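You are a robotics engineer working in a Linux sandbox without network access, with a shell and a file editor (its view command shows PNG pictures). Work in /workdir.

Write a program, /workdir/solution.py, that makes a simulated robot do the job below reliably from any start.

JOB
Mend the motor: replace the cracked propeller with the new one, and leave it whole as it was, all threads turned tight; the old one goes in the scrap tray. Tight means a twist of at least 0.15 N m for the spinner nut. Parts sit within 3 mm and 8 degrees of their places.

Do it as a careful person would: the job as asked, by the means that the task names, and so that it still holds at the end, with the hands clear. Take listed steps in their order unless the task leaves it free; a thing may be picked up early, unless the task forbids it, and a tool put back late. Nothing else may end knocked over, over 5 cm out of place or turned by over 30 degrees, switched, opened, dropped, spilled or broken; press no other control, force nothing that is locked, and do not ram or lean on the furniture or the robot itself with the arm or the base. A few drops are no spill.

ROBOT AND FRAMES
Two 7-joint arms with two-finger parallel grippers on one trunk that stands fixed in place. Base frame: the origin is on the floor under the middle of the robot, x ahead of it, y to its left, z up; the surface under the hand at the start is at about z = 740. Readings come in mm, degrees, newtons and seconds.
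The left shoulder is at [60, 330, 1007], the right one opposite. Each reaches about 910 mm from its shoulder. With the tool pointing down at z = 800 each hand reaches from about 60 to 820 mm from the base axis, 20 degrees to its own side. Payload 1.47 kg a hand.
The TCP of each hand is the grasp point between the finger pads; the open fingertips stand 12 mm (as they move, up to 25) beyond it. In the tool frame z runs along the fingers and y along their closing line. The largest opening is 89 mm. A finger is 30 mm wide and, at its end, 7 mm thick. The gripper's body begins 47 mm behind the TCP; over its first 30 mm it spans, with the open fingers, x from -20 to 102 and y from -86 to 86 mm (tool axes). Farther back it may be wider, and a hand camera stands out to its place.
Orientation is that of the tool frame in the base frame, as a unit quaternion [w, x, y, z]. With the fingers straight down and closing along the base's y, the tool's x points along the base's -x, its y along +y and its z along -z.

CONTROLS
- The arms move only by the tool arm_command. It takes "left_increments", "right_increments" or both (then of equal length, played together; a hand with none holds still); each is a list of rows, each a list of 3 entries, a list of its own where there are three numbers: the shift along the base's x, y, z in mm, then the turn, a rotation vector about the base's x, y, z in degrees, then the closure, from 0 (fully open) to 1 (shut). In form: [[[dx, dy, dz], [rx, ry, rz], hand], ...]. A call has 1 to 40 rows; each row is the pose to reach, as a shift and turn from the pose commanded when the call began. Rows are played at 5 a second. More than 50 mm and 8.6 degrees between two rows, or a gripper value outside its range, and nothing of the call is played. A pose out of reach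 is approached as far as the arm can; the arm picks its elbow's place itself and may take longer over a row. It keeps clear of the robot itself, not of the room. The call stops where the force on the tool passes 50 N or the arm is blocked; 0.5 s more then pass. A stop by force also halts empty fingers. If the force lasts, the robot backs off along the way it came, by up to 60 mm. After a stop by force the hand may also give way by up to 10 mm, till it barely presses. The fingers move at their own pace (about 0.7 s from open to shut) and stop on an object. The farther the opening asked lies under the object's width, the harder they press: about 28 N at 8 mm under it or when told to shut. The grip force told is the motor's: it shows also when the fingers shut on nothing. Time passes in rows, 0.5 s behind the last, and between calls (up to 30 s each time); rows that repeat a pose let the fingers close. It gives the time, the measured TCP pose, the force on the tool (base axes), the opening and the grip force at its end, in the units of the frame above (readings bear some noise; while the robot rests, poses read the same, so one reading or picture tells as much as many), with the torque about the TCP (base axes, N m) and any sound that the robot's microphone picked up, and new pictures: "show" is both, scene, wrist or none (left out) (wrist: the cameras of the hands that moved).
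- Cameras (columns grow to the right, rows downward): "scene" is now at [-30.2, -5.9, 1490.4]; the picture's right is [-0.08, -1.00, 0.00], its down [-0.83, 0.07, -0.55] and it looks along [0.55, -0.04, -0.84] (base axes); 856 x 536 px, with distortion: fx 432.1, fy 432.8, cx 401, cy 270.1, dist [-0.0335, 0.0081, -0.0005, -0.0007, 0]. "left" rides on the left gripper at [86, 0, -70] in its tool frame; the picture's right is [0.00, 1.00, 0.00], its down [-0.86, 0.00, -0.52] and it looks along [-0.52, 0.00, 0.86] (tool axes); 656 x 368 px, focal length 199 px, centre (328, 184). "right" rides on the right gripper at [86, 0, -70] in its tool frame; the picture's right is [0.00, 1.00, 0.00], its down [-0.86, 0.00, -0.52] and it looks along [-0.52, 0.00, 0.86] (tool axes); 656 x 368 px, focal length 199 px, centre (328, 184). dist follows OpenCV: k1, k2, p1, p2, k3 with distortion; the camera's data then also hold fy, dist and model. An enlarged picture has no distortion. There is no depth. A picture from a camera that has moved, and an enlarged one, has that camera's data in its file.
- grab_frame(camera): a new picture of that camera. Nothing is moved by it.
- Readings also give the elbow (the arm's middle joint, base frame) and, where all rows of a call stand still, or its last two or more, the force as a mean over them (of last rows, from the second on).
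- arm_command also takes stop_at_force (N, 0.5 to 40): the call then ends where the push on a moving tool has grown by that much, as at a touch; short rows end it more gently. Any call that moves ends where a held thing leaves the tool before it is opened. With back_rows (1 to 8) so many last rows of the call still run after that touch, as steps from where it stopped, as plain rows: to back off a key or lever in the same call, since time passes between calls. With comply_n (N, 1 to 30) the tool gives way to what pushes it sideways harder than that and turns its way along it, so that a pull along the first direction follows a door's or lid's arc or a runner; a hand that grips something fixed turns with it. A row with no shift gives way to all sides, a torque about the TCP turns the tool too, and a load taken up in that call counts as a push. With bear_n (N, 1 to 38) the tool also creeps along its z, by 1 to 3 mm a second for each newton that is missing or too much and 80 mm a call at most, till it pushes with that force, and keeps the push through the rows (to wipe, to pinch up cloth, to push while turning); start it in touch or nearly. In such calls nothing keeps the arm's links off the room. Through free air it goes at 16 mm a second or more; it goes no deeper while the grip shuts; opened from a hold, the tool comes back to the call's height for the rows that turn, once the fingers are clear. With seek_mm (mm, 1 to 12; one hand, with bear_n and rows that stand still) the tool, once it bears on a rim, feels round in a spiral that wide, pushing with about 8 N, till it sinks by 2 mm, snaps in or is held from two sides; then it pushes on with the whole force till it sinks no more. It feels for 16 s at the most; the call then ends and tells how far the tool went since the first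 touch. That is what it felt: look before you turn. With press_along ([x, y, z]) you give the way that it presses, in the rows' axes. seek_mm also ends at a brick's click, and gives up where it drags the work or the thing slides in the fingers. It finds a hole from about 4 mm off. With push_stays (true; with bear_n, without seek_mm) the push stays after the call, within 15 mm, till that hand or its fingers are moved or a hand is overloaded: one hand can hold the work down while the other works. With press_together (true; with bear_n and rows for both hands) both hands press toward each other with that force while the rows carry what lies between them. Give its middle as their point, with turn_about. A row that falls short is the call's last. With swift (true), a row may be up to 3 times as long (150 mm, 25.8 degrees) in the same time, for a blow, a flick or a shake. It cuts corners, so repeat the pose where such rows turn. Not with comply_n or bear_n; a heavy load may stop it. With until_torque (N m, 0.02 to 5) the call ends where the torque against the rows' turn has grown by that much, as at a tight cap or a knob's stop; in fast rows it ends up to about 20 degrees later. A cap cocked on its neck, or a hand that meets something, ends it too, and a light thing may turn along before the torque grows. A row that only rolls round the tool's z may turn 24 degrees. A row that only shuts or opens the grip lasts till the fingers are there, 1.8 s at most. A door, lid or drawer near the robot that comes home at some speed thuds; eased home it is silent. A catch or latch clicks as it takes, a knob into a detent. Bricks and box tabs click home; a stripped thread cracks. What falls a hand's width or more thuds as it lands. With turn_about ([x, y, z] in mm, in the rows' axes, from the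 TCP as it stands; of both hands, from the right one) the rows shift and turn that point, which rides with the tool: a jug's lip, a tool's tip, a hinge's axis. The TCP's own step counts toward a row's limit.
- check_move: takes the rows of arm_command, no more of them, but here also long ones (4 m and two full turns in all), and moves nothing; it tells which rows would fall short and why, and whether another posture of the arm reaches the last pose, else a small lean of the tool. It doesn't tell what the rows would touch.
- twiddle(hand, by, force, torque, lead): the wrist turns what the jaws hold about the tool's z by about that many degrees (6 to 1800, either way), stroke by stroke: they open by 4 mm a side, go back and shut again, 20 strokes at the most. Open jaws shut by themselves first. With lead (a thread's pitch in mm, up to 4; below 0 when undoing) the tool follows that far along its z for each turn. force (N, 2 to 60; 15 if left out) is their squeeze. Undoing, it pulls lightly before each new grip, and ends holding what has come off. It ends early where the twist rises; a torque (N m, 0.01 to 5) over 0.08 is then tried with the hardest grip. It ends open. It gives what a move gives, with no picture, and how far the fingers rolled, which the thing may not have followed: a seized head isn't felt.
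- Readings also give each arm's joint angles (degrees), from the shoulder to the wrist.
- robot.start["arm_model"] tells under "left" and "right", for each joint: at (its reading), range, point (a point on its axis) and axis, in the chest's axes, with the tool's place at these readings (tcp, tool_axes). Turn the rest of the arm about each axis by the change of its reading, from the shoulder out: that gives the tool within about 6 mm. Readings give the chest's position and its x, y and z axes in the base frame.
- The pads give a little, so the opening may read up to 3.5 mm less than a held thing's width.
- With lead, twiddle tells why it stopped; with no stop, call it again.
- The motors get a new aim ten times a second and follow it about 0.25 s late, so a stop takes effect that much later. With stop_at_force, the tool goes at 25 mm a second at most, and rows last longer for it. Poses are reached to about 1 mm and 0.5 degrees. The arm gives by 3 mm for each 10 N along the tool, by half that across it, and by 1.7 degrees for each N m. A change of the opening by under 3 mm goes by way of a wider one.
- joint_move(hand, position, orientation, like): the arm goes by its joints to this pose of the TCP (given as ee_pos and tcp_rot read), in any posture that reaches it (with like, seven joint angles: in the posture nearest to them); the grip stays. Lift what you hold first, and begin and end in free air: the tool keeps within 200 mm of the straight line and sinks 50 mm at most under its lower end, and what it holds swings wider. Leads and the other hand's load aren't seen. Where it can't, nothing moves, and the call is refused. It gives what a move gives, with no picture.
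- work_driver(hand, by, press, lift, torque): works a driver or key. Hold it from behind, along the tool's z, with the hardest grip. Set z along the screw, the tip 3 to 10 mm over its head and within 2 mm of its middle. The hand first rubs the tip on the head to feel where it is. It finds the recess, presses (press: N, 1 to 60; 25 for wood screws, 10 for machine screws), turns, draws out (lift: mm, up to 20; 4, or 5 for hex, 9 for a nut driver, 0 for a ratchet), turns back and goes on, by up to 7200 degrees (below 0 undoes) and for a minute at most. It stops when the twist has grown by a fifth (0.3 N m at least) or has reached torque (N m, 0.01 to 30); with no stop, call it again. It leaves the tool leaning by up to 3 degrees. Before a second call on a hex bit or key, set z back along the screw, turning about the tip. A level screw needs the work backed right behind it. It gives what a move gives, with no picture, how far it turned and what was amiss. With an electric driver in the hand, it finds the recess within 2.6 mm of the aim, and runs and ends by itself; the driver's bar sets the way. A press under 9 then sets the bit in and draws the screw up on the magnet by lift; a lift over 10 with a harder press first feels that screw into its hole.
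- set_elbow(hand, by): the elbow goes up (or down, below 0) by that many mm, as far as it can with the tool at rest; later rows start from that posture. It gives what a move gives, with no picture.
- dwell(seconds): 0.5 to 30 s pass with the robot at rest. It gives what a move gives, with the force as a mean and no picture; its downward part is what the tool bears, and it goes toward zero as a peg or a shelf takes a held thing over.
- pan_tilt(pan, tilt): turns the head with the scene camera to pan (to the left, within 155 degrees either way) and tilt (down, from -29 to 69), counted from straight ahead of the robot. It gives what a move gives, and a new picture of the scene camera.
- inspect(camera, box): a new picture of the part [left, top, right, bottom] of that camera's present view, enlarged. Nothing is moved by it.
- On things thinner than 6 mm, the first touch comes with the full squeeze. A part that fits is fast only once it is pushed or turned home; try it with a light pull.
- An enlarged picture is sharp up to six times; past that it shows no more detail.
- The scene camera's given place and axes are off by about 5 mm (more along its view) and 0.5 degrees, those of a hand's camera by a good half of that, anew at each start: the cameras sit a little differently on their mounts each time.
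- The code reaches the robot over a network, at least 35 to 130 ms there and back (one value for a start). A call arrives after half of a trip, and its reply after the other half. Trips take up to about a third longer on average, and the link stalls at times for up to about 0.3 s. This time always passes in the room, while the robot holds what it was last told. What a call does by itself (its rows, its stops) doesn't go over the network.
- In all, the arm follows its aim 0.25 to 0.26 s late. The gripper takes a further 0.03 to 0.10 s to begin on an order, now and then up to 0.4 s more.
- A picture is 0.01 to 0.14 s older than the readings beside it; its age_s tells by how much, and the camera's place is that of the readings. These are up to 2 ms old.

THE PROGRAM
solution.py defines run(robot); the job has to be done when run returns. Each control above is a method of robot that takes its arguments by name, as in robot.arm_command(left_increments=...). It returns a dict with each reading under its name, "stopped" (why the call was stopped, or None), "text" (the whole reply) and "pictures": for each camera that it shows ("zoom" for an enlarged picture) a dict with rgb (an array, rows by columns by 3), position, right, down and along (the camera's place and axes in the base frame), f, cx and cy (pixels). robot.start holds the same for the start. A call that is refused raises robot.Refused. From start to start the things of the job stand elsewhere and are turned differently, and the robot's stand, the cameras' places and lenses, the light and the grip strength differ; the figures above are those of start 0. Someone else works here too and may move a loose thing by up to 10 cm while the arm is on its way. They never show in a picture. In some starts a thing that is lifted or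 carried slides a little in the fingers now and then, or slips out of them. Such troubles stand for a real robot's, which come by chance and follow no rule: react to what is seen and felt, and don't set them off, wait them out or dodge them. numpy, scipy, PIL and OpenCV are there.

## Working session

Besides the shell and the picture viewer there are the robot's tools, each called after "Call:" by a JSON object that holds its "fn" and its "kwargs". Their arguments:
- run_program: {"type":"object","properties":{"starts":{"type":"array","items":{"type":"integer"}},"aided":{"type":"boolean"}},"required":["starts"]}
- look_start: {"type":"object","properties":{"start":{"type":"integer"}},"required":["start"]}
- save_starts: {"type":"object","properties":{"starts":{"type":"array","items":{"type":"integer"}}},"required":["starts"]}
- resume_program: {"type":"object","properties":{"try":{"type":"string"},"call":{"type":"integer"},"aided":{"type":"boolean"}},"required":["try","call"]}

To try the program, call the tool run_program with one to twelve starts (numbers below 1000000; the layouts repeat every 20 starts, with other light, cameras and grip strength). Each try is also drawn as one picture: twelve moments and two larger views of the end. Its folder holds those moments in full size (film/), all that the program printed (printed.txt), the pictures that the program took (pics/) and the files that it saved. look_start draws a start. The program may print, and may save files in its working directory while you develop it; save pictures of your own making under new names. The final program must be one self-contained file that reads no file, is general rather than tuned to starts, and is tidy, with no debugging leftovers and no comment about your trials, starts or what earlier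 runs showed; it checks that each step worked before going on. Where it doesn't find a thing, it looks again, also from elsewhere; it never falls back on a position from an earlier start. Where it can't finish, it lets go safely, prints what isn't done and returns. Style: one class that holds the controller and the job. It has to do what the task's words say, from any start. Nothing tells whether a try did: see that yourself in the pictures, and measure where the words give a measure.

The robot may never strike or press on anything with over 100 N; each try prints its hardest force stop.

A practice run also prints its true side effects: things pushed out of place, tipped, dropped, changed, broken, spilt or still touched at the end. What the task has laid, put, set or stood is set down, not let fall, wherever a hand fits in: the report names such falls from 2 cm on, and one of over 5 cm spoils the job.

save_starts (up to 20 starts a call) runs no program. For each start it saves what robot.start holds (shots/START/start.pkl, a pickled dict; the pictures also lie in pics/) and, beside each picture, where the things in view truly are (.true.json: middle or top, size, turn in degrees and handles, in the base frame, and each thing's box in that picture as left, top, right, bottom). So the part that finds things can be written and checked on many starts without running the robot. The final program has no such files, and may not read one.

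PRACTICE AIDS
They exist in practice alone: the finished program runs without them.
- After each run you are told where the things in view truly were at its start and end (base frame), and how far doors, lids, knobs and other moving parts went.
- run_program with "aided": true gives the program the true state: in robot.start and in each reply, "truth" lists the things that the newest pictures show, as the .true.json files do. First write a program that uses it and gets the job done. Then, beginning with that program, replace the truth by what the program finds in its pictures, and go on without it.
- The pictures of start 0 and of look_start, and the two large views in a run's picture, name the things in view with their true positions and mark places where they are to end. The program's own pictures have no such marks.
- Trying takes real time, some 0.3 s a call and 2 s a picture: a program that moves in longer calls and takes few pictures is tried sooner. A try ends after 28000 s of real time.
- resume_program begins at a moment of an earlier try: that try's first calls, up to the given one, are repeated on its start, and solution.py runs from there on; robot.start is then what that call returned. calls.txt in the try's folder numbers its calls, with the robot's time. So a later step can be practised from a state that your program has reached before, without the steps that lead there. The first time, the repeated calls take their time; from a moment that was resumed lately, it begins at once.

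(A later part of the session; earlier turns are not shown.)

```bash
cd /workdir; sed -n 1,520p core.py
```

```text
"""Replace the cracked propeller of the motor with the new one.

One hand works at a time, the other waits at the side.  It unscrews the spinner
nut and stands it on the table, lays the cracked propeller in the scrap tray,
puts the new one on the shaft and screws the nut back on, tight.  Each step first
looks or feels how things stand, so it can be taken again after a setback.

Lengths are in mm and angles in degrees, in the base frame.  Heights named by
constants count from the table top.  The pose of a flat thing is [x, y, z, yaw];
that of the nut is [x, y, z, heading of its tip, tilt].
"""
from contextlib import suppress

import cv2
import numpy as np
from scipy import ndimage
from scipy.optimize import least_squares
from scipy.spatial import cKDTree
from scipy.spatial.transform import Rotation

UP = np.array([0.0, 0.0, 1.0])
DOWN = np.diag([-1.0, 1.0, -1.0])       # tool axes at yaw 0, fingers straight down
SHOULDER_X, SHOULDER_Y = 60.0, 330.0
EASY_REACH = 625.0                      # level distance from the shoulder
TABLE_MIDDLE = (460.0, 0.0)             # of the part that is searched
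FULL_OPENING = 89.3
FINGER_REACH = 24.6                     # shut fingertips beyond the TCP

# The stand: a blue plate with four screws, its x along the plate's length.
PLATE_TOP = 8.2
SCREWS = np.array([[x, y, 0.0] for x in (-51, 51) for y in (-26, 26)])
SHAFT_OFFSET = 10.0                     # from the plate's middle, along its length
BELL_TOP, BELL_RADIUS = 45.0, 13.0
HUB_SEAT = 60.0                         # middle of a propeller that is home
SHAFT_TOP = 76.0

# The nut: a knurled band under a dome.  Its heights are those of its base.
NUT_WIDTH, NUT_HEIGHT, NUT_BAND = 26.0, 31.0, 11.5
NUT_PROFILE = np.array([[0, 12.8], [11.5, 12.8], [12, 12.3], [16, 11.7], [20, 10.3], [24, 8.0],
                        [27.5, 5.2], [30, 2.4]])        # height, radius
FLUTE = 12                              # degrees from one flute of the knurl to the next
NUT_SEAT, THREAD_START = 66.0, 72.0
NUT_GRIP = 27.5                         # TCP above the nut's base
LYING_TILT, LYING_HEIGHT = 104.0, 12.2  # its axis and its middle when it lies on its side
PICK_PITCH, STAND_PITCH = -25, 58       # the hand's lean before and after standing it up
LEAD = 1.0                              # of the thread
TIGHT, JUST_TIGHT = 0.22, 0.17          # N m, with a margin over the 0.15 asked for

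# The propellers and the tray.
HUB_WIDTH, HUB_HALF_HEIGHT = 20.0, 6.0
HUB_GRIP = 21.0                         # TCP above the hub's middle
BLADE = np.array([[10, 4.7], [20, 6.6], [30, 8.8], [42, 10.4], [55, 9.7], [68, 8.0],
                  [82, 5.0], [88, 2.5]])        # radius, half width
TRAY_FLOOR, TRAY_RIM = 4.0, 25.0

# Per thing: its colour, its outline in one quadrant, and the least match that counts.
PROPELLER = np.vstack([[[0, 10], [6, 8]], BLADE])
SHAPES = {
    "stand": ("blue", np.array([[0, 35], [60, 35]]), 0.2),
    "tray": ("red", np.array([[0, 50], [115, 50]]), 0.3),
    "new propeller": ("orange", PROPELLER, 0.5),
    "cracked propeller": ("grey", PROPELLER, 0.45),
}

# Heights of the TCP.
TABLE_GRIP = 27.3                       # for the nut or a hub on the table
CARRY, LOOK, TRAVEL, PARK = 124.0, 145.0, 225.0, 370.0

# Views of the stand: wrist yaw, pitch, range, and how far off the picture's middle it lies.
STAND_VIEWS = [(90, 0, 255, 0), (90, 25, 240, 0), (35, 0, 260, 20),
               (90, -15, 290, 0), (180, 0, 260, 28), (270, 0, 255, 0)]


class PropellerJob:
    """Controller and job.  A step that goes wrong raises RuntimeError and is tried again."""

    def __init__(self, robot):
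        self.robot = robot
        self.state = dict(robot.start)
        self.table = 740.0
        self.last_view = {}             # of each camera
        self.white = {}                 # the table's colour in each camera
        self.mount = np.zeros(6)        # correction of the hand camera, in the tool frame
        self.shift = {name: np.zeros(3) for name in ("scene", "left", "right")}
        self.seen = {}                  # where each thing was last seen, put or lost
        self.held = None
        self.background = None          # the table before anything was touched
        self.clutter = None             # points that are not free table
        self.ground = None              # points where a loose thing can lie
        self.axis = self.blade_yaw = None       # of the motor, and of a propeller that is home
        self.calibrated = None          # the hand that has located the motor
        self.use("right")

    # ------------------------------------------------------------------ geometry

    @staticmethod
    def turn(yaw):
        return Rotation.from_euler("z", yaw, degrees=True).as_matrix()

    @staticmethod
    def rays(angles):
        """Level unit vectors at these angles."""
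        angles = np.radians(angles)
        return np.stack([np.cos(angles), np.sin(angles), np.zeros_like(angles)], -1)

    @staticmethod
    def blade_angle(angle):
        """The same line's angle between -90 and 90."""
        return (angle + 90) % 180 - 90

    @staticmethod
    def grid(centre, half, step):
        """A level square of points, indexed by x and then y."""
        ticks = np.arange(-int(half / step), int(half / step) + 1) * step
        x, y = np.meshgrid(ticks, ticks, indexing="ij")
        return np.stack([x, y, np.zeros_like(x)], -1) + centre[:3]

    @staticmethod
    def reach(place, side):
        """Level distance from the shoulder on one side."""
        return np.hypot(place[..., 0] - SHOULDER_X, place[..., 1] - side * SHOULDER_Y)

    def within_reach(self, place):
        """The nearest point at the same height that the hand reaches with ease."""
        shoulder = np.array([SHOULDER_X, self.side * SHOULDER_Y, place[2]])
        return shoulder + (place - shoulder) * min(1, EASY_REACH / self.reach(place, self.side))

    def tool_axes(self, yaw, pitch):
        """A pitch above zero leans the hand away from its camera's side."""
        return self.turn(yaw) @ Rotation.from_euler("y", pitch, degrees=True).as_matrix() @ DOWN

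    def nut_axis(self, heading, tilt):
        return np.sin(np.radians(tilt)) * self.rays(heading) + np.cos(np.radians(tilt)) * UP

    def at(self, place, height):
        """The point at this height over the table, above a place."""
        return np.array([place[0], place[1], self.table + height])

    # ------------------------------------------------------------------ the arm

    def use(self, hand):
        self.hand = hand
        self.side = 1 if hand == "left" else -1
        self.closure = max(0.0, 1 - self.opening / FULL_OPENING)
        self.aim = (self.tcp, self.axes)

    def choose_hand(self, *places):
        """Change hands if the motor or one of these places is too far, and have the motor located."""
        own, other = (self.reach(np.array([place[:2] for place in (self.axis, *places)]), side).max()
                      for side in (self.side, -self.side))
        if own > max(EASY_REACH, other) + 25:
            self.park()
            self.use("left" if self.hand == "right" else "right")
        if self.calibrated != self.hand:
            self.locate_motor()

    @property
    def tcp(self):
        return np.array(self.state[self.hand + "_ee_pos"], float)

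    @property
    def axes(self):
        w, x, y, z = self.state[self.hand + "_tcp_rot"]
        return Rotation.from_quat([x, y, z, w]).as_matrix()

    @property
    def opening(self):
        return self.state[self.hand + "_opening"]

    @property
    def yaw(self):
        return self.attitude(self.axes)[0]

    def call(self, control, **arguments):
        reply = getattr(self.robot, control)(**arguments)
        self.state.update(reply)
        return reply

    def bearing(self, place):
        """How far inward of the shoulder a place lies."""
        inward = SHOULDER_Y - self.side * place[1]
        return np.degrees(np.arctan2(inward, place[0] - SHOULDER_X))

    def wrist_angle(self, place, yaw):
        """About where the last joint stands when the tool points down there."""
        return self.side * yaw + self.bearing(place) - 180

    def attitude(self, axes):
        """The yaw, unwrapped by the last joint's reading, and the tilt of tool axes."""
        level = axes @ DOWN
        yaw = np.degrees(np.arctan2(level[1, 0] - level[0, 1], level[0, 0] + level[1, 1]))
        excess = self.state[self.hand + "_joint angles"][6] - self.wrist_angle(self.tcp, yaw)
        yaw += self.side * 360 * round(excess / 360)
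        return yaw, Rotation.from_matrix(self.turn(-yaw) @ level).as_rotvec(degrees=True)

    def yaw_along(self, place, line, near=0):
        """The tool yaw along a line that the wrist reaches and that is nearest to another.

        At yaw 0 the camera is on the robot's side, away from the leaflets.
        """
        options = [yaw for yaw in line % 180 + 180 * np.arange(-2, 2) if abs(self.wrist_angle(place, yaw)) < 150]
        return min(options, key=lambda yaw: self.side * yaw / 400 - np.cos(np.radians(yaw - near)))

    def move(self, goal=None, yaw=None, pitch=0, opening=None, step=35, hold=2, **options):
        """Move in a straight line; True if a force that was felt for ended the move."""
        begin, begin_axes = self.aim
        begin_yaw, begin_tilt = self.attitude(begin_axes)
        goal = begin if goal is None else np.asarray(goal, float)
        swing = 0 if yaw is None else yaw - begin_yaw
        lean = np.zeros(3) if yaw is None else np.array([0, pitch, 0]) - begin_tilt
        if opening is not None:
            self.closure = 1 - opening / FULL_OPENING
        count = int(np.ceil(max(1, np.linalg.norm(goal - begin) / step,
                                np.hypot(swing, np.linalg.norm(lean)) / 8)))
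        poses = [(begin + (goal - begin) * part,
                  self.turn(begin_yaw + swing * part)
                  @ Rotation.from_rotvec(begin_tilt + lean * part, degrees=True).as_matrix() @ DOWN)
                 for part in np.minimum(np.arange(1, count + hold + 1) / count, 1)]
        batch = 40 if abs(swing) < 150 else 20
        for first in range(0, len(poses), batch):
            origin, origin_axes = self.aim
            rows = [[(place - origin).tolist(),
                     Rotation.from_matrix(axes @ origin_axes.T).as_rotvec(degrees=True).tolist(),
                     float(self.closure)] for place, axes in poses[first:first + batch]]
            reply = self.call("arm_command", **{self.hand + "_increments": rows}, **options)
            self.aim = poses[first + len(rows) - 1]
            short = "out of reach" in reply["text"]
            if reply["stopped"] or short or "bear_n" in options:
                self.aim = (self.tcp, self.axes)
                if "left the tool" in reply["text"]:
                    self.move(hold=3)
                    return self.move(goal, yaw, pitch, opening, step, hold, **options)
                self.check_held()
                if short or not options:
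                    raise RuntimeError("the arm stopped short: %s" % (reply["stopped"] or "out of reach"))
                return True
        if hold:
            # The next rows count from the pose commanded, which the joints' friction
            # leaves somewhere between the pose asked for and the pose reached.
            place, axes = self.aim
            lag = Rotation.from_matrix(self.axes @ axes.T).as_rotvec()
            self.aim = (place + 0.6 * (self.tcp - place), Rotation.from_rotvec(0.4 * lag).as_matrix() @ axes)
        self.check_held()
        return False

    def settle(self, goal, yaw, pitch=0):
        """Go to a pose nearby and correct until the hand is there."""
        self.move(goal, yaw, pitch, step=12)
        for _ in range(4):
            if np.linalg.norm(self.tcp - goal) < 0.7:
                break
            self.move(goal, yaw, pitch, hold=1)

    def lower(self, height, force=4, step=1.5):
        """Go straight down, feeling; True if something was touched."""
        return self.move(self.at(self.aim[0], height), step=step, hold=0, stop_at_force=force)

    def rise(self, height, step=35):
        if self.tcp[2] < self.table + height - 2:
            self.move(self.at(self.aim[0], height), step=step, hold=0)

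    def travel(self, place, height, yaw, opening):
        """Take the empty hand to a height above a place; far moves and turns go over everything."""
        if np.linalg.norm(self.tcp[:2] - place[:2]) > 40 or abs(yaw - self.yaw) > 30:
            self.rise(TRAVEL)
            self.move(self.at(place, max(height, TRAVEL)), yaw, opening=opening, hold=0)
        self.rise(min(height, LOOK))
        self.move(self.at(place, height), yaw, opening=opening, hold=3)

    def carry(self, place, yaw, pitch=0):
        """Lift what is held over the shaft's height and take it to a place."""
        self.rise(CARRY, step=8)
        self.move(self.at(place, CARRY), yaw, pitch, step=18)

    def park(self):
        """Raise the hand and take it aside, in the posture that the yaw ranges are reckoned for."""
        self.rise(LOOK)
        with suppress(RuntimeError):            # as high as the arm's posture allows
            self.move(self.within_reach(self.at(self.aim[0], PARK)), hold=0)
        place, yaw = self.at([330, self.side * 580], PARK), self.side * 130
        x, y, z, w = Rotation.from_matrix(self.tool_axes(yaw, 0)).as_quat()
        self.call("joint_move", hand=self.hand, position=place.tolist(), orientation=[w, x, y, z],
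                  like=[self.bearing(place), -10, 0, 110, 0, 85, self.wrist_angle(place, yaw)])
        self.aim = (self.tcp, self.axes)

    def grips(self, thing):
        width = NUT_WIDTH if thing == "nut" else HUB_WIDTH
        return width - 2.5 < self.opening < width + 1.5 and self.state[self.hand + "_gripper_force"] > 5

    def check_held(self):
        if self.held and self.opening < HUB_WIDTH - 8:
            thing, self.held = self.held, None
            self.seen[thing] = np.append(self.tcp, self.yaw)
            raise RuntimeError("the %s slipped out of the fingers" % thing)

    def grasp(self, thing, goal, yaw, pitch=0):
        """Feel down round a thing with the fingers as they stand and shut them; True if it is held."""
        self.move(np.append(goal[:2], self.aim[0][2]), yaw, pitch, step=12, hold=1)
        if self.lower(goal[2] - self.table + 3, force=5, step=4):
            if self.tcp[2] > goal[2] + 10:
                self.rise(LOOK)
                return False
            goal = np.append(goal[:2], self.tcp[2] + 3)         # it lies on something, or beside it
        self.settle(goal, yaw, pitch)
        before = self.opening
        self.move(opening=0, hold=4)
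        if self.grips(thing):
            self.held = thing
            return True
        self.move(opening=before, hold=4)
        return False

    def release(self):
        self.seen[self.held], self.held = np.append(self.tcp, self.yaw), None
        self.move(opening=self.opening + 14, hold=4)
        self.rise(LOOK)

    def twiddle(self, by, force, torque):
        """Turn the nut along its thread; gives why the turning ended early, if it did."""
        reply = self.call("twiddle", hand=self.hand, by=by, force=force, torque=torque,
                          lead=LEAD * float(np.sign(by)))
        self.aim = (self.tcp, self.axes)
        self.closure = 1.0 if self.grips("nut") else 1 - (NUT_WIDTH + 12) / FULL_OPENING
        return reply["stopped"] or ""

    def feel_nut(self):
        """The height of the nut's base if it is on the shaft, else None; shut fingers touch its tip."""
        self.travel(self.axis, LOOK, self.yaw_along(self.axis, self.blade_yaw), opening=0)
        self.settle(self.at(self.axis, LOOK - 6), self.yaw)
        touched = self.lower(NUT_SEAT + NUT_HEIGHT + FINGER_REACH - 8, force=3, step=1)
        height = self.tcp[2] - FINGER_REACH - NUT_HEIGHT - self.table
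        self.rise(LOOK)
        return height if touched else None

    # ------------------------------------------------------------------ pictures

    @staticmethod
    def project(view, points):
        """Pixels at which points appear."""
        ray = points - view["position"]
        depth = np.maximum(ray @ view["along"], 1e-3)
        x, y = ray @ view["right"] / depth, ray @ view["down"] / depth
        if view.get("dist") is not None:
            k1, k2, p1, p2, k3 = view["dist"]
            r2 = np.minimum(x * x + y * y, 3)
            radial = 1 + r2 * (k1 + r2 * (k2 + r2 * k3))
            x, y = (x * radial + 2 * p1 * x * y + p2 * (r2 + 2 * x * x),
                    y * radial + 2 * p2 * x * y + p1 * (r2 + 2 * y * y))
        return np.stack([view["cx"] + view["f"] * x, view["cy"] + view.get("fy", view["f"]) * y], -1)

    def sample(self, view, points, image=None):
        """The picture's values at a two-dimensional array of points; black outside the picture."""
        pixels = np.clip(self.project(view, points) - 0.5, -9, 9999).astype(np.float32)
        return cv2.remap(view["image"] if image is None else image,
                         pixels[..., 0], pixels[..., 1], cv2.INTER_LINEAR)

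    @staticmethod
    def remount(view, mount):
        """A hand camera's view, with the camera shifted and turned in the tool frame."""
        tilt = Rotation.from_rotvec(view["axes"] @ mount[3:], degrees=True).as_matrix()
        return dict(view, position=view["position"] + view["axes"] @ mount[:3],
                    **{name: tilt @ view[name] for name in ("right", "down", "along")})

    def develop(self, camera, picture):
        """Correct a picture's camera, and scale its colours so that the table is 1, 1, 1."""
        view = dict(picture, position=picture["position"] - self.shift[camera],
                    camera=camera, tcp=self.tcp, axes=self.axes)
        if camera != "scene":
            view = self.remount(view, self.mount)
        image = picture["rgb"].astype(np.float32)
        middle = self.at(TABLE_MIDDLE if camera == "scene" else self.tcp, 0)
        pixels = self.sample(view, self.grid(middle, 300, 4), cv2.blur(image, (3, 3))).reshape(-1, 3)
        pixels = pixels[pixels.min(1) > 60]
        tints = np.log(pixels / pixels[:, 1:2])
        if camera not in self.white:
            if len(pixels) < 200:
                raise RuntimeError("the %s camera does not see the table" % camera)
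            counts, reds, blues = np.histogram2d(tints[:, 0], tints[:, 2], bins=200, range=[[-0.5, 0.5]] * 2)
            red, blue = np.unravel_index(ndimage.gaussian_filter(counts, 2).argmax(), counts.shape)
            self.white[camera] = 128 * np.exp([reds[red:red + 2].mean(), 0, blues[blue:blue + 2].mean()])
        white = self.white[camera]
        bare = np.abs(tints - np.log(white / white[1])).max(1) < 0.04
        if bare.sum() > 30:
            white *= np.percentile(pixels[bare, 1], 60) / white[1]
        view["image"] = np.float32(image / white)
        return view

    def look(self, camera=None):
        camera = camera or self.hand
        view = self.develop(camera, self.call("grab_frame", camera=camera)["pictures"][camera])
        self.last_view[camera] = view
        return view

    def look_closely(self, points, margin, camera=None):
        """An enlarged picture that holds these points and a margin round them."""
        camera = camera or self.hand
        view = self.last_view.get(camera) or self.look(camera)
        if camera != "scene":
            turned = self.axes @ view["axes"].T
            view = dict(view, position=self.tcp + turned @ (view["position"] - view["tcp"]),
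                        **{name: turned @ view[name] for name in ("right", "down", "along")})
        rim = np.atleast_2d(points)[:, None] + margin * self.rays(np.arange(0, 360, 45))
        pixels = self.project(view, rim).reshape(-1, 2)
        size = np.array(view["rgb"].shape[1::-1])
        box = np.append(np.clip(pixels.min(0), 0, size - 40), np.clip(pixels.max(0), 40, size))
        reply = self.call("inspect", camera=camera, box=[int(edge) for edge in box])
        return self.develop(camera, reply["pictures"]["zoom"])

    @staticmethod
    def colours(image):
        """Masks of the colours that the things of the job and their surroundings have."""
        r, g, b = np.moveaxis(image, -1, 0)
        high, low = image.max(-1), image.min(-1)
        warm, hue = r - b > 0.4 * r + 0.04, (g - b) / np.maximum(r - b, 0.01)
        neutral = high - low < 0.16 * high + 0.02
        paper = (r > 1.075 * b) & (r < 1.3 * b) & (g > 0.75)
        return {"orange": warm & (hue > 0.18) & (hue < 0.5), "red": warm & (hue <= 0.18),
                "blue": b > 1.16 * r + 0.03, "grey": neutral & (g > 0.33) & (g < 0.66),
                "paper": paper, "table": neutral & ~paper & (g > 0.66) & (g < 1.35),
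                "hidden": high < 0.3}

    # ------------------------------------------------------------------ finding things

    def match(self, view, thing, centre, reach, yaws=range(0, 180, 4), newcomer=False):
        """The pose of a flat thing within reach of a centre, at the centre's z, or None.

        For a newcomer, what had its colour from the first does not count.
        """
        colour, outline, least = SHAPES[thing]
        step, size = max(1.5, reach / 150), np.linalg.norm(outline[-1]) + 12
        points = self.grid(centre, reach + size, step)
        masks = self.colours(self.sample(view, points))
        inner = (masks[colour] + 0.4 * masks["hidden"]).astype(np.float32)
        if newcomer:
            before = self.colours(self.sample(self.background, points))
            inner *= 1 - 0.5 * ndimage.binary_dilation(before[colour] | before["hidden"], iterations=2)
        outer = inner + ndimage.binary_opening(masks["paper"], iterations=round(5 / step))
        near = np.linalg.norm(points - centre[:3], axis=-1) <= reach
        best = (least, None)
        for yaw in yaws:
            x, y, _ = np.abs(np.moveaxis(self.grid(np.zeros(3), size, step) @ self.turn(yaw), -1, 0))
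            beyond = np.maximum(x - outline[-1, 0], y - np.interp(x, *outline.T))
            inside, band = np.float32(beyond <= 0), np.float32((beyond > 1) & (beyond < 9))
            score = near * (cv2.filter2D(inner, -1, inside / inside.sum())
                            - cv2.filter2D(outer, -1, band / band.sum()))
            index = np.unravel_index(score.argmax(), score.shape)
            if score[index] > best[0]:
                best = (score[index], np.append(points[index], yaw))
        return best[1]

    def fit_blades(self, view, pose):
        """The exact pose of the new propeller from the edges of its blades, or None."""
        radii = np.arange(24, 86, 2.0)
        slope = np.gradient(np.interp(radii, *BLADE.T), radii)
        edge = np.vstack([np.c_[radii, np.interp(radii, *BLADE.T)], np.c_[np.full(6, 88), np.linspace(0, 1.5, 6)]])
        normal = np.vstack([np.c_[-slope, np.ones_like(slope)], np.tile([1, 0], (6, 1))])
        normal /= np.linalg.norm(normal, axis=1, keepdims=True)
        mirrors = [[x, y] for x in (1, -1) for y in (1, -1)]
        edge, normal = (np.pad(np.vstack([part * m for m in mirrors]), ((0, 0), (0, 1))) for part in (edge, normal))
        orange = cv2.GaussianBlur(view["image"][..., 1] - view["image"][..., 2], (0, 0), 0.7)
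        eye = view["position"]
        for span in (7.0, 4.0, 2.5):
            ticks = np.arange(-span, span + 0.1, 0.25)
            lines = (edge[:, None] + ticks[:, None] * normal[:, None]) @ self.turn(pose[3]).T + pose[:3]
            profiles = ndimage.gaussian_filter1d(self.sample(view, lines, orange), 2, axis=1, mode="nearest")
            fall = np.maximum(-np.gradient(profiles, axis=1), 0)
            clear = fall.sum(1) > 0.08
            if clear.mean() < 0.5:
                return None
            weights = fall[clear] ** 3
            found = np.einsum("ij,ijk->ik", weights / weights.sum(1, keepdims=True), lines[clear])

            def misfit(trial):
                level = eye + (found - eye) * (trial[2] - eye[2]) / (found[0, 2] - eye[2])
                local = (level - trial[:3]) @ self.turn(trial[3])
                return ((local - edge[clear]) * normal[clear]).sum(1) - trial[4]

            fit = least_squares(misfit, np.append(pose, 0), loss="soft_l1", f_scale=0.3)
            pose = fit.x[:4]
        return pose if np.median(np.abs(fit.fun)) < 0.6 and abs(fit.x[4]) < 1.2 else None

    def grey_detail(self, view, points):
        """How much fine shading in plain grey a picture shows on a grid of 2 mm."""
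        blur = ndimage.gaussian_filter
        image = self.sample(view, points)
        high, low = image.max(-1), image.min(-1)
        plain = np.float32((high > 0.38) & (high - low < 0.25 * high))
        light = np.log(image.mean(-1) + 0.05)
        ground = blur(light * plain, 5) / (blur(plain, 5) + 1e-3)
        detail = np.minimum(np.abs(blur(light, 0.7) - ground), 0.2) * ndimage.minimum_filter(plain, 3)
        return blur(detail, 4) - 0.15 * blur(1 - plain, 3)

    def find_nut(self, view, centre, reach):
        """The pose of the nut within reach of a centre, or None.

        It is as grey as the table, so each spot of new shading is looked at closely.
        """
        points = self.grid(self.at(centre, 8), reach, 2)
        known = ndimage.maximum_filter(self.grey_detail(self.background, points), 9)
        news = self.grey_detail(view, points) - np.maximum(known, 0)
        peaks = (news == ndimage.maximum_filter(news, 15)) & (news > 0.01)
        peaks[peaks] = self.ground.query(points[peaks, :2])[0] < 15
        merit = news[peaks] - 0.05 * np.linalg.norm(points[peaks] - self.at(centre, 8), axis=1) / reach
        for spot in points[peaks][np.argsort(-merit)[:8]]:
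            pose = self.fit_nut(spot, view["camera"])
            if pose is not None:
                return pose
        return None

    @staticmethod
    def nut_surface(along, toward, height, angle):
        """Points about the nut's middle, and the way out from its axis at each.

        The angle, in radians, counts from the side that faces an eye.
        """
        side = np.cross(along, toward) / np.linalg.norm(np.cross(along, toward))
        outward = np.cos(angle) * np.cross(side, along) + np.sin(angle) * side
        return (height - NUT_HEIGHT / 2) * along + np.interp(height, *NUT_PROFILE.T) * outward, outward

    def nut_edges(self, along, toward):
```

```bash
cd /workdir; sed -n 520,1060p core.py
```

```text
    def nut_edges(self, along, toward):
        """Points about the nut's middle at which an eye sees edges, and the edges' directions."""
        half, facing = np.radians(np.arange(-85, 86, 10)), along @ toward
        # Height, angle, and direction: along the axis, outward, round.
        edges = [(z, angle, 1, 0, 0) for z in (2.5, 5.75, 9) for angle in np.radians(np.arange(-70, 71, 10))]
        edges += [(z, angle, 0, 0, 1) for z in (0, NUT_BAND) for angle in half]
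        if facing < 0:
            edges += [(0, angle + np.pi, 0, 0, 1) for angle in half]
        for z in np.arange(1, 30, 1.5):
            slope = np.diff(np.interp([z - 1, z + 1], *NUT_PROFILE.T))[0] / 2 * (z > NUT_BAND + 1)
            cosine = slope * facing / np.sqrt(1 - facing ** 2)
            if abs(cosine) < 1:
                edges += [(z, way * np.arccos(cosine), 1, slope, 0) for way in (1, -1)]
        z, angle, axial, radial, circular = np.array(edges).T[..., None]
        points, outward = self.nut_surface(along, toward, z, angle)
        return points, axial * along + radial * outward + circular * np.cross(along, outward)

    def shows_knurl(self, view, pose):
        """True if the shading on the band of a nut in this pose repeats flute by flute."""
        band, _ = self.nut_surface(self.nut_axis(*pose[3:]), view["position"] - pose[:3],
                                   np.arange(2.5, 9.1, 0.5)[:, None, None], np.radians(np.arange(-54, 55))[:, None])
        light = np.log(self.sample(view, pose[:3] + band).mean(-1) + 0.05).mean(0)
        ripple = ndimage.gaussian_filter1d(light, 1.2) - ndimage.gaussian_filter1d(light, 4)
        early, late = ripple[:-FLUTE], ripple[FLUTE:]
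        return early @ late > 0.47 * np.linalg.norm(early) * np.linalg.norm(late) + 1e-4

    def fit_nut(self, spot, camera=None):
        """The exact pose of the nut, standing or lying near a spot, from its knurl and outline, or None."""
        view = self.look_closely(self.at(spot, 12), 45, camera)
        scale = view["f"] / ((self.at(spot, 12) - view["position"]) @ view["along"])
        light = np.log(view["image"].mean(-1) + 0.05)
        fine = ndimage.gaussian_filter(light, 0.25 * scale) - ndimage.gaussian_filter(light, 0.6 * scale)
        dy, dx = np.gradient(fine * scale)
        grain = np.dstack([dy * dy - dx * dx, -2 * dx * dy]) / (dx * dx + dy * dy + 0.02 ** 2)[..., None]

        def best_pose(near, reach, step, headings, tilt):
            field = cv2.GaussianBlur(np.float32(grain), (0, 0), (0.15 + 0.55 * step) * scale)
            middle = self.at(near, LYING_HEIGHT if tilt else NUT_HEIGHT / 2)
            places = self.grid(middle, reach, step).reshape(-1, 3)
            toward = (view["position"] - middle) / np.linalg.norm(view["position"] - middle)
            trials = []
            for heading in headings:
                points, directions = self.nut_edges(self.nut_axis(heading, tilt), toward)
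                run = self.project(view, middle + points + directions) - self.project(view, middle + points)
                expected = self.rays(2 * np.degrees(np.arctan2(run[:, 1], run[:, 0])))[:, :2]
                scores = (self.sample(view, places[:, None] + points, field) * expected).sum(-1).mean(-1)
                trials.append((scores.max(), np.append(places[scores.argmax()], [heading, tilt])))
            return max(trials, key=lambda trial: trial[0])

        _, upright = best_pose(spot, 24, 1, [0], 0)
        _, fallen = best_pose(spot, 24, 1, range(0, 360, 12), LYING_TILT)
        fits = [best_pose(upright, 1.5, 0.25, [0], 0),
                best_pose(fallen, 1.5, 0.25, fallen[3] + np.arange(-9, 10, 3), LYING_TILT)]
        for score, pose in sorted(fits, key=lambda fit: 0.05 * (fit[1][4] > 0) - fit[0]):
            if score > 0.22 and self.shows_knurl(view, pose):
                return pose
        return None

    def find_screws(self, view, plate):
        """Pairs of a screw's number and its pixel, for the screws of the plate that show whole."""
        step = 0.3
        points = self.grid(plate, 80, step)
        image = cv2.GaussianBlur(self.sample(view, points), (0, 0), 1)
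        blue = self.colours(image)["blue"]
        radius = np.linalg.norm(self.grid(np.zeros(3), 7.5, step), axis=-1)
        ring, core = np.float32((radius > 5.7) & (radius <= 7.5)), np.float32(radius <= 3)
        labels, count = ndimage.label(
            (cv2.filter2D(np.float32(blue), -1, ring / ring.sum()) > 0.9)
            & (cv2.filter2D(np.float32(~blue & (image[..., 0] > 0.55)), -1, core / core.sum()) > 0.75))
        expected = SCREWS @ self.turn(plate[3]).T + plate[:3]
        found = []
        for label in range(1, count + 1):
            head = points[labels == label].mean(0)
            window = np.linalg.norm(points - head, axis=-1) < 10
            spots, red = points[window], image[window, 0]
            for _ in range(2):
                away = np.linalg.norm(spots - head, axis=-1)
                dark, bright = np.median(red[(away > 6) & (away < 7.5)]), np.median(red[away < 4])
                weights = np.clip(2.5 * (red - dark) / (bright - dark) - 0.5, 0, 1) * (away < 6)
                head = weights @ spots / weights.sum()
            misses = np.linalg.norm(expected - head, axis=1)
            if misses.min() < 20:
                found.append((misses.argmin(), self.project(view, head)))
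        return found

    def find(self, view, thing, centre, reach):
        """The pose of a thing on the table within reach of a centre, or None."""
        if thing == "nut":
            return self.find_nut(view, centre, reach)
        height = {"stand": PLATE_TOP, "tray": TRAY_RIM}.get(thing, HUB_HALF_HEIGHT)
        return self.match(view, thing, self.at(centre, height), reach, newcomer=thing == "cracked propeller")

    def search_table(self, things):
        """Look for things all over the table, turning the head if need be."""
        missing = list(things)
        for pan in (None, 0, 25, -25):
            if pan is not None:
                self.call("pan_tilt", pan=pan, tilt=55)
            view = self.look("scene")
            for thing in list(missing):
                pose = self.find(view, thing, TABLE_MIDDLE, 420)
                if pose is not None:
                    self.seen[thing] = pose
                    missing.remove(thing)
            if not missing:
                return
        raise RuntimeError("not found: " + ", ".join(missing))

    def search_again(self, thing):
        """Look for a thing that is not where it was: from higher up, from over the motor, and with the head."""
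        for place, yaw in ((self.seen[thing], self.yaw), (self.axis, self.side * 90), (self.axis, self.side * 270)):
            self.travel(place, TRAVEL, yaw, FULL_OPENING)
            pose = self.find(self.look(), thing, place, 200)
            if pose is not None:
                self.seen[thing] = pose
                return
        self.park()
        self.search_table([thing])

    def sight(self, thing, opening):
        """Bring the hand over a thing on the table, wherever it lies by now; gives its pose and the grip's yaw."""
        for _ in range(6):
            guess = self.seen[thing]
            self.choose_hand(guess)
            yaw = self.yaw_for_round_thing(guess) if thing == "nut" else self.yaw_for_long_thing(guess)
            self.travel(guess, LOOK, yaw, opening)
            pose = self.find(self.look(), thing, guess, 130)
            if pose is None:
                self.search_again(thing)
                continue
            self.seen[thing] = pose
            swing = 0 if thing == "nut" else self.blade_angle(pose[3] - yaw)
            if np.linalg.norm(pose[:2] - guess[:2]) < 15 and abs(swing) < 10:
                return pose, yaw + swing
        raise RuntimeError("the %s is not found" % thing)

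    # ------------------------------------------------------------------ room on the table

    def map_clutter(self):
        """Note the points round the motor that are not free table, and those that the table surrounds."""
        points = self.grid(self.at(self.axis, 0), 400, 2)
        away = np.linalg.norm(points - self.at(self.axis, 0), axis=-1)
        bare = self.colours(self.sample(self.background, points))["table"]
        labels, _ = ndimage.label(ndimage.binary_opening(ndimage.median_filter(bare, 3), iterations=2))
        free = labels == np.bincount(labels[(labels > 0) & (away < 160)], minlength=1).argmax()
        self.clutter = points[~free][::3, :2]
        self.ground = cKDTree(points[ndimage.binary_fill_holes(free | (away < 70))][::3, :2])

    def clearance(self, points):
        """How far points lie from the clutter and from the propellers' blades."""
        blades = [np.append(self.axis, self.blade_yaw), self.seen["new propeller"]]
        taken = [pose[:2] + np.outer(np.arange(-88, 89, 8), self.rays(pose[3])[:2])
                 for pose in blades[:1 if self.held == "new propeller" else 2]]
        return cKDTree(np.vstack([self.clutter, *taken])).query(points[..., :2])[0]

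    def clears_motor(self, place, yaw):
        """How far the gripper's body keeps from the shaft, up to 20 mm, in a grip at the table."""
        x, y, _ = (self.axis - place[:3]) @ self.tool_axes(yaw, 0)
        return min(max(x - 110, -25 - x, abs(y) - 75), 20)

    def yaw_for_long_thing(self, pose):
        """The yaw for a grip across something on the table, from the end that leaves the hand room."""
        yaws = [self.yaw_along(pose, pose[3], near) for near in (0, 180)]
        return max(yaws, key=lambda yaw: min(self.clears_motor(pose, yaw), 0))

    def yaw_for_round_thing(self, pose):
        """The yaw for a grip on the standing nut that leaves the fingers and the hand room."""
        fingers = np.array([[x, y, 0] for x in (-15, 0, 15) for y in (-45, -28, 28, 45)])
        yaws = [self.yaw_along(pose, line, near) for line in range(0, 180, 15) for near in (0, 180)]
        return max(yaws, key=lambda yaw: min(self.clearance(fingers @ self.turn(yaw).T + pose[:3]).min(), 20)
                   + self.clears_motor(pose, yaw) / 2 - abs(self.side * yaw - 90) / 50)

    def free_spot(self, direction, span):
        """A place near the motor with room round a line through it, which covers this span along a direction."""
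        spots = self.grid(self.axis, 260, 10).reshape(-1, 3)
        room = self.clearance(spots[:, None] + np.outer(np.linspace(*span, 9), self.rays(direction))).min(1)
        merit = (np.minimum(room, 65) - 0.08 * np.linalg.norm(spots - self.axis, axis=1)
                 - 0.3 * np.maximum(spots[:, 0] - self.axis[0], 0)
                 - 0.3 * np.maximum(-self.side * spots[:, 1] - 60, 0)
                 - np.maximum(np.abs(self.reach(spots, self.side) - 460) - 160, 0))
        return spots[merit.argmax()]

    # ------------------------------------------------------------------ handling

    def set_aside(self, length=0, pitch=0):
        """Set what is held down on a spot of the table that is free over a length along the blades' line.

        A leaning hand leans across the arm's plane, which keeps wrist and forearm off the table.
        An early touch means that something is in the way, unless the thing has slid down in the
        fingers: then they have closed further, or it touches as early at the next spot.
        """
        nut = self.held == "nut"
        half = max(length / 2, 0 if nut else 80)
        expected = self.table + TABLE_GRIP + 5
        for _ in range(3):
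            if pitch:
                yaw = self.side * (265 - self.bearing(self.axis))
                spot = self.free_spot(yaw, (0, 110))
            else:
                spot = self.free_spot(self.blade_yaw, (-half, half))
                yaw = self.yaw_along(spot, self.blade_yaw, self.side * 90 if nut else self.yaw)
            self.carry(spot, yaw, pitch)
            self.move(self.at(spot, TABLE_GRIP + 27), step=15, hold=1)
            self.lower(TABLE_GRIP - 12, force=3 if nut else 7, step=2)
            if self.tcp[2] < expected + 2 or not self.grips(self.held):
                break
            expected = self.tcp[2]
            self.clutter = np.vstack([self.clutter, spot[:2]])
        self.release()

    def stand_nut_up(self, pose):
        """Take the lying nut slantwise from its tip's side, swing the hand over and set it down on its base.

        Where there is no room for that, it is first laid on a free spot.
        """
        band = pose[:3] - (NUT_HEIGHT - NUT_BAND) / 2 * self.nut_axis(*pose[3:])
        yaw = self.yaw_along(pose, pose[3], pose[3] + 180)
        room = self.clearance(band + np.outer(np.arange(0, 101, 20), self.rays(pose[3]))).min()
        if np.cos(np.radians(yaw - pose[3])) < 0 and room > 30:
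            goal = band + self.tool_axes(yaw, PICK_PITCH) @ [7, 0, -18]
            self.travel(goal, LOOK, yaw, NUT_WIDTH + 16)
            if self.grasp("nut", goal, yaw, PICK_PITCH):
                self.set_aside(pitch=STAND_PITCH)
                return
        yaw = self.yaw_for_long_thing(pose)
        self.travel(band, LOOK, yaw, NUT_WIDTH + 12)
        if self.grasp("nut", self.at(band, TABLE_GRIP + 2), yaw):
            self.set_aside(length=200)

    def pick_from_table(self, thing):
        """Pick a thing up from where it lies, with a last look from close by."""
        nut = thing == "nut"
        for _ in range(6):
            pose, yaw = self.sight(thing, NUT_WIDTH + 18 if nut else HUB_WIDTH + 11)
            if nut and pose[4]:
                self.stand_nut_up(pose)
                continue
            self.move(self.at(pose, LOOK - 15), yaw, hold=0)
            self.lower(TABLE_GRIP + 50, force=5, step=5)
            self.move(hold=2)
            pose = self.fit_nut(pose) if nut else self.find(self.look(), thing, pose, 15)
            if pose is None or nut and pose[4]:
                continue
            self.seen[thing] = pose
            if self.grasp(thing, self.at(pose, TABLE_GRIP), yaw if nut else yaw + self.blade_angle(pose[3] - yaw)):
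                return
        raise RuntimeError("the %s could not be picked up" % thing)

    def surround_nut(self, height, yaw):
        """Bring the open fingers round the nut on the shaft."""
        self.travel(self.axis, LOOK, yaw, NUT_WIDTH + 16)
        if self.lower(height + NUT_GRIP + 3, force=5, step=4):
            raise RuntimeError("something is in the fingers' way at the nut")
        self.settle(self.at(self.axis, height + NUT_GRIP), yaw)

    def unscrew_nut(self, height):
        """Turn the nut off its thread; ends holding it."""
        yaw = 30 if self.hand == "left" else -200
        self.seen["nut"] = np.append(self.axis, 0)
        self.surround_nut(height, yaw)
        for _ in range(5):
            stop = self.twiddle(-900, force=25, torque=0.5)
            if self.grips("nut"):
                self.held = "nut"
                return
            if "nothing" in stop:
                break
            self.settle(self.at(self.axis, min(self.tcp[2] - self.table, THREAD_START + NUT_GRIP)), yaw)
        raise RuntimeError("the nut did not come off in the fingers")

    def start_nut(self, yaw):
        """Feel the nut, just gripped on the table, on to the shaft's end; the fingers stay shut on it."""
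        start = THREAD_START + self.tcp[2] - self.table
        self.carry(self.axis, yaw)
        if not self.grips("nut") or self.lower(start + 9, step=3):
            raise RuntimeError("the nut has slid in the fingers")
        for _ in range(2):
            self.settle(self.at(self.axis, start + 9), yaw)
            self.lower(start - 6, step=1)
            self.move(bear_n=8, seek_mm=4)
            if self.tcp[2] < self.table + start + 3:
                self.seen["nut"], self.held = np.append(self.axis, 0), None
                return
            self.rise(start + 9, step=5)
        raise RuntimeError("the nut does not go on the shaft")

    def tighten_nut(self, yaw):
        """Turn the nut home; True once the wrist has felt it come tight."""
        for torque in (TIGHT, TIGHT, TIGHT, JUST_TIGHT):
            if "torque asked" in self.twiddle(1080, force=20, torque=torque):
                return True
            self.settle(self.at(self.axis, max(self.tcp[2] - self.table, NUT_SEAT + NUT_GRIP)), yaw)
        return False

    def thread_new_propeller(self):
        """Take the new propeller from the table and slide it down the shaft."""
        thing = "new propeller"
        self.pick_from_table(thing)
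        yaw = self.yaw_along(self.axis, self.blade_yaw, self.yaw)
        home = HUB_SEAT + HUB_GRIP
        hover = SHAFT_TOP + HUB_HALF_HEIGHT + HUB_GRIP + 6
        self.carry(self.axis, yaw)
        self.move(self.at(self.axis, hover), yaw)
        for _ in range(3):
            for _ in range(4):
                hub = self.tcp - HUB_GRIP * UP
                view = self.look_closely(hub + np.outer([-88, 88], self.rays(self.yaw)), 25)
                pose = self.match(view, thing, hub, 12, self.yaw + np.arange(-16, 17, 2))
                pose = None if pose is None else self.fit_blades(view, pose)
                if pose is None or abs(hub[2] - pose[2]) > 7:
                    raise RuntimeError("the new propeller sits askew in the fingers")
                miss, twist = self.axis[:2] - pose[:2], self.blade_angle(self.blade_yaw - pose[3])
                if np.linalg.norm(miss) < 0.6 and abs(twist) < 1.5:
                    break
                self.move(self.at(self.aim[0][:2] + miss, hover), self.yaw + twist)
            self.lower(home - 8)
            if self.tcp[2] > self.table + home + 1.2:
                self.move(bear_n=9, seek_mm=4)
            if self.tcp[2] < self.table + home + 8:
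                self.release()
                return
            self.move(self.at(self.aim[0], hover), step=8)
        raise RuntimeError("the new propeller does not go on the shaft")

    def look_at_shaft(self, thing):
        """A view from above the shaft, and the pose of this propeller if it is on it."""
        self.travel(self.axis, LOOK, self.yaw_along(self.axis, self.blade_yaw), HUB_WIDTH + 14)
        view = self.look()
        return view, self.match(view, thing, self.at(self.axis, HUB_SEAT), 8)

    def new_propeller_error(self):
        """How far the new propeller stands above its seat and is turned, or None if it is not on the shaft."""
        view, pose = self.look_at_shaft("new propeller")
        pose = None if pose is None else self.fit_blades(view, pose)
        if pose is None or np.linalg.norm(pose[:2] - self.axis[:2]) > 3:
            return None
        return pose[2] - self.table - HUB_SEAT, self.blade_angle(pose[3] - self.blade_yaw)

    # ------------------------------------------------------------------ the steps

    def survey(self):
        """Clear the view, find the things and take the hand that reaches them best."""
        for hand in ("left", "right"):
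            self.use(hand)
            self.park()
        self.search_table(["stand", "tray", "new propeller"])
        self.background = self.last_view["scene"]
        places = np.array(list(self.seen.values()))
        self.use("left" if self.reach(places, 1).max() < self.reach(places, -1).max() else "right")

    def view_stand(self):
        """The stand's rough pose, and enlarged views of it from several sides."""
        self.travel(self.seen["stand"], TRAVEL, self.side * 90, FULL_OPENING)
        first = self.look()
        plate = self.find(first, "stand", self.seen["stand"], 60)
        if plate is None:
            self.park()
            self.search_table(["stand"])
            raise RuntimeError("the hand's camera did not see the stand")
        lens, ahead = first["axes"].T @ (first["position"] - first["tcp"]), first["axes"].T @ first["along"]
        views = []
        for yaw, pitch, distance, aside in STAND_VIEWS:
            sight = Rotation.from_euler("y", aside, degrees=True).apply(ahead)
            place = plate[:3] - self.tool_axes(self.side * yaw, pitch) @ (distance * sight + lens)
            place[2] = max(place[2], self.table + 135)
            self.move(self.within_reach(place), self.side * yaw, pitch, hold=3)
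            views.append(self.look_closely(SCREWS @ self.turn(plate[3]).T + plate[:3], 30))
        self.move(self.at(plate, TRAVEL), self.yaw, hold=0)
        return plate, views

    def locate_motor(self):
        """Find the shaft, and with it the hand camera's true place, from the plate's screws."""
        self.mount, self.shift[self.hand], self.calibrated = np.zeros(6), np.zeros(3), None
        plate, views = self.view_stand()
        sightings = [(view, *screw) for view in views for screw in self.find_screws(view, plate)]
        if len(sightings) < 12:
            raise RuntimeError("too few of the stand's screws are seen")

        def misfit(trial):
            screws = SCREWS @ self.turn(trial[9]).T + trial[6:9]
            return np.concatenate([(self.project(self.remount(view, trial[:6]), screws[number]) - pixel)
                                   * 2500 / view["f"] for view, number, pixel in sightings]
                                  + [trial[:3] / 4, trial[3:6] / 0.4])

        fit = least_squares(misfit, np.append(np.zeros(6), plate), loss="soft_l1")
        if np.median(np.abs(fit.fun)) > 3:
            raise RuntimeError("the views of the stand do not agree")
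        self.mount, plate = fit.x[:6], fit.x[6:]
        ends = [plate[:3] + way * SHAFT_OFFSET * self.rays(plate[3]) for way in (1, -1)]
        bell = BELL_RADIUS * self.rays(np.arange(0, 360, 5)[None]) + (BELL_TOP - PLATE_TOP) * UP
        shaft = max(ends, key=lambda end: sum(
            self.colours(self.sample(self.remount(view, self.mount), end + bell))["red"].sum() for view in views))
        # The camera rides on the tool, so what its given places do not turn with the tool is an error of theirs.
        rows = [np.c_[view["axes"], np.eye(3)] for view in views] + [np.c_[np.zeros((3, 3)), np.eye(3) / 4]]
        gaps = [view["position"] - view["tcp"] for view in views] + [np.zeros(3)]
        self.shift[self.hand] = np.linalg.lstsq(np.vstack(rows), np.concatenate(gaps), rcond=None)[0][3:]
        self.axis, self.blade_yaw = shaft - self.shift[self.hand], plate[3]
        if self.clutter is None:
            self.table = self.axis[2] - PLATE_TOP
            error = (self.seen["stand"][:3] - plate[:3]) * [1, 1, 0]
            self.shift["scene"] += error
            self.background["position"] -= error
            for pose in self.seen.values():
                pose[:3] -= error
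            self.map_clutter()
        self.calibrated = self.hand

    def remove_nut(self):
        self.choose_hand()
        height = self.feel_nut()
        if "nut" not in self.seen:
            if height is None or abs(height - NUT_SEAT) > 2.5:
                self.calibrated = self.clutter = None
                raise RuntimeError("the nut is not felt where it is seen")
            self.table, height = self.table + height - NUT_SEAT, NUT_SEAT
        if height is None:
            self.pick_from_table("nut")
        else:
            self.unscrew_nut(height)
        self.set_aside()

    def scrap_old_propeller(self):
        thing = "cracked propeller"
        self.choose_hand(self.seen["tray"])
        _, pose = self.look_at_shaft(thing)
        if pose is not None:
            yaw = self.yaw_along(self.axis, pose[3], self.yaw)
            if not self.grasp(thing, self.at(self.axis, HUB_SEAT + HUB_GRIP), yaw):
                raise RuntimeError("the cracked propeller is not gripped")
        elif thing in self.seen:
            self.pick_from_table(thing)
        else:
            raise RuntimeError("the cracked propeller is not seen on the shaft")
        for _ in range(4):
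            guess = self.seen["tray"]
            self.carry(guess, self.yaw_along(guess, guess[3]))
            tray = self.find(self.look(), "tray", guess, 130)
            if tray is None:
                self.set_aside()
                self.park()
                self.search_table(["tray"])
                raise RuntimeError("the tray was not where it had been")
            self.seen["tray"] = tray
            if np.linalg.norm(tray[:2] - guess[:2]) < 10 and abs(self.blade_angle(tray[3] - guess[3])) < 9:
                break
        rest = TRAY_FLOOR + TABLE_GRIP
        self.move(self.at(self.aim[0], TRAY_RIM + rest + 5), step=18, hold=1)
        self.lower(rest - 12, force=7)
        if self.tcp[2] > self.table + rest + 10:
            raise RuntimeError("the cracked propeller does not reach the tray's floor")
        self.release()
        self.move(hold=2)
        view = self.look()
        tray = self.find(view, "tray", tray, 130)
        if tray is None or self.match(view, thing, self.at(tray, TRAY_FLOOR + HUB_HALF_HEIGHT), 28) is None:
            raise RuntimeError("the cracked propeller is not seen in the tray")

    def fit_new_propeller(self):
        self.choose_hand(self.seen["new propeller"])
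        for _ in range(5):
            error = self.new_propeller_error()
            if error is None:
                self.thread_new_propeller()
                continue
            lift, twist = error
            if lift < 2 and abs(twist) < 3:
                return
            yaw = self.yaw_along(self.axis, self.blade_yaw + twist, self.yaw)
            if self.grasp("new propeller", self.at(self.axis, HUB_SEAT + max(lift, 0) + HUB_GRIP), yaw):
                self.move(self.aim[0], yaw - twist)
                self.move(bear_n=6)
                self.release()
        raise RuntimeError("the new propeller does not sit straight")

    def refit_nut(self):
        self.choose_hand()
        height = self.feel_nut()
        if height is None:
            self.fit_new_propeller()
            self.pick_from_table("nut")
        yaw = 200 if self.hand == "left" else -40
        if height is None:
            self.start_nut(yaw)
        else:
            self.surround_nut(height, yaw)
        tight = self.tighten_nut(yaw)
        self.move(opening=NUT_WIDTH + 14)
        height, error = self.feel_nut(), self.new_propeller_error()
        if not tight or height is None or height > NUT_SEAT + 0.8:
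            fault = "the nut did not come home tight"
        elif error is None or abs(error[1]) > 6:
            fault = "the new propeller has turned"
        else:
            return
        self.remove_nut()
        raise RuntimeError(fault)

    # ------------------------------------------------------------------ the job

    def clear_hand(self):
        """After a setback: set down what is held, open the fingers and withdraw."""
        try:
            if self.held:
                self.set_aside()
            self.move(opening=min(FULL_OPENING, max(self.opening + 10, 40)), hold=3)
            self.park()
        except (RuntimeError, self.robot.Refused) as trouble:
            print("While letting go:", trouble)

    def attempt(self, step):
        for _ in range(8):
            try:
                step()
                return True
            except (RuntimeError, self.robot.Refused) as trouble:
                print("Setback:", trouble)
                self.clear_hand()
        return False

    def run(self):
        steps = [("finding the things", self.survey),
                 ("locating the motor", self.locate_motor),
                 ("taking the nut off", self.remove_nut),
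                 ("scrapping the cracked propeller", self.scrap_old_propeller),
                 ("fitting the new propeller", self.fit_new_propeller),
                 ("screwing the nut on tight", self.refit_nut)]
        while steps and self.attempt(steps[0][1]):
            steps.pop(0)
        self.attempt(self.park)
        print("Not done: " + "; ".join(name for name, _ in steps) if steps else "The motor is mended.")


def run(robot):
    PropellerJob(robot).run()
```

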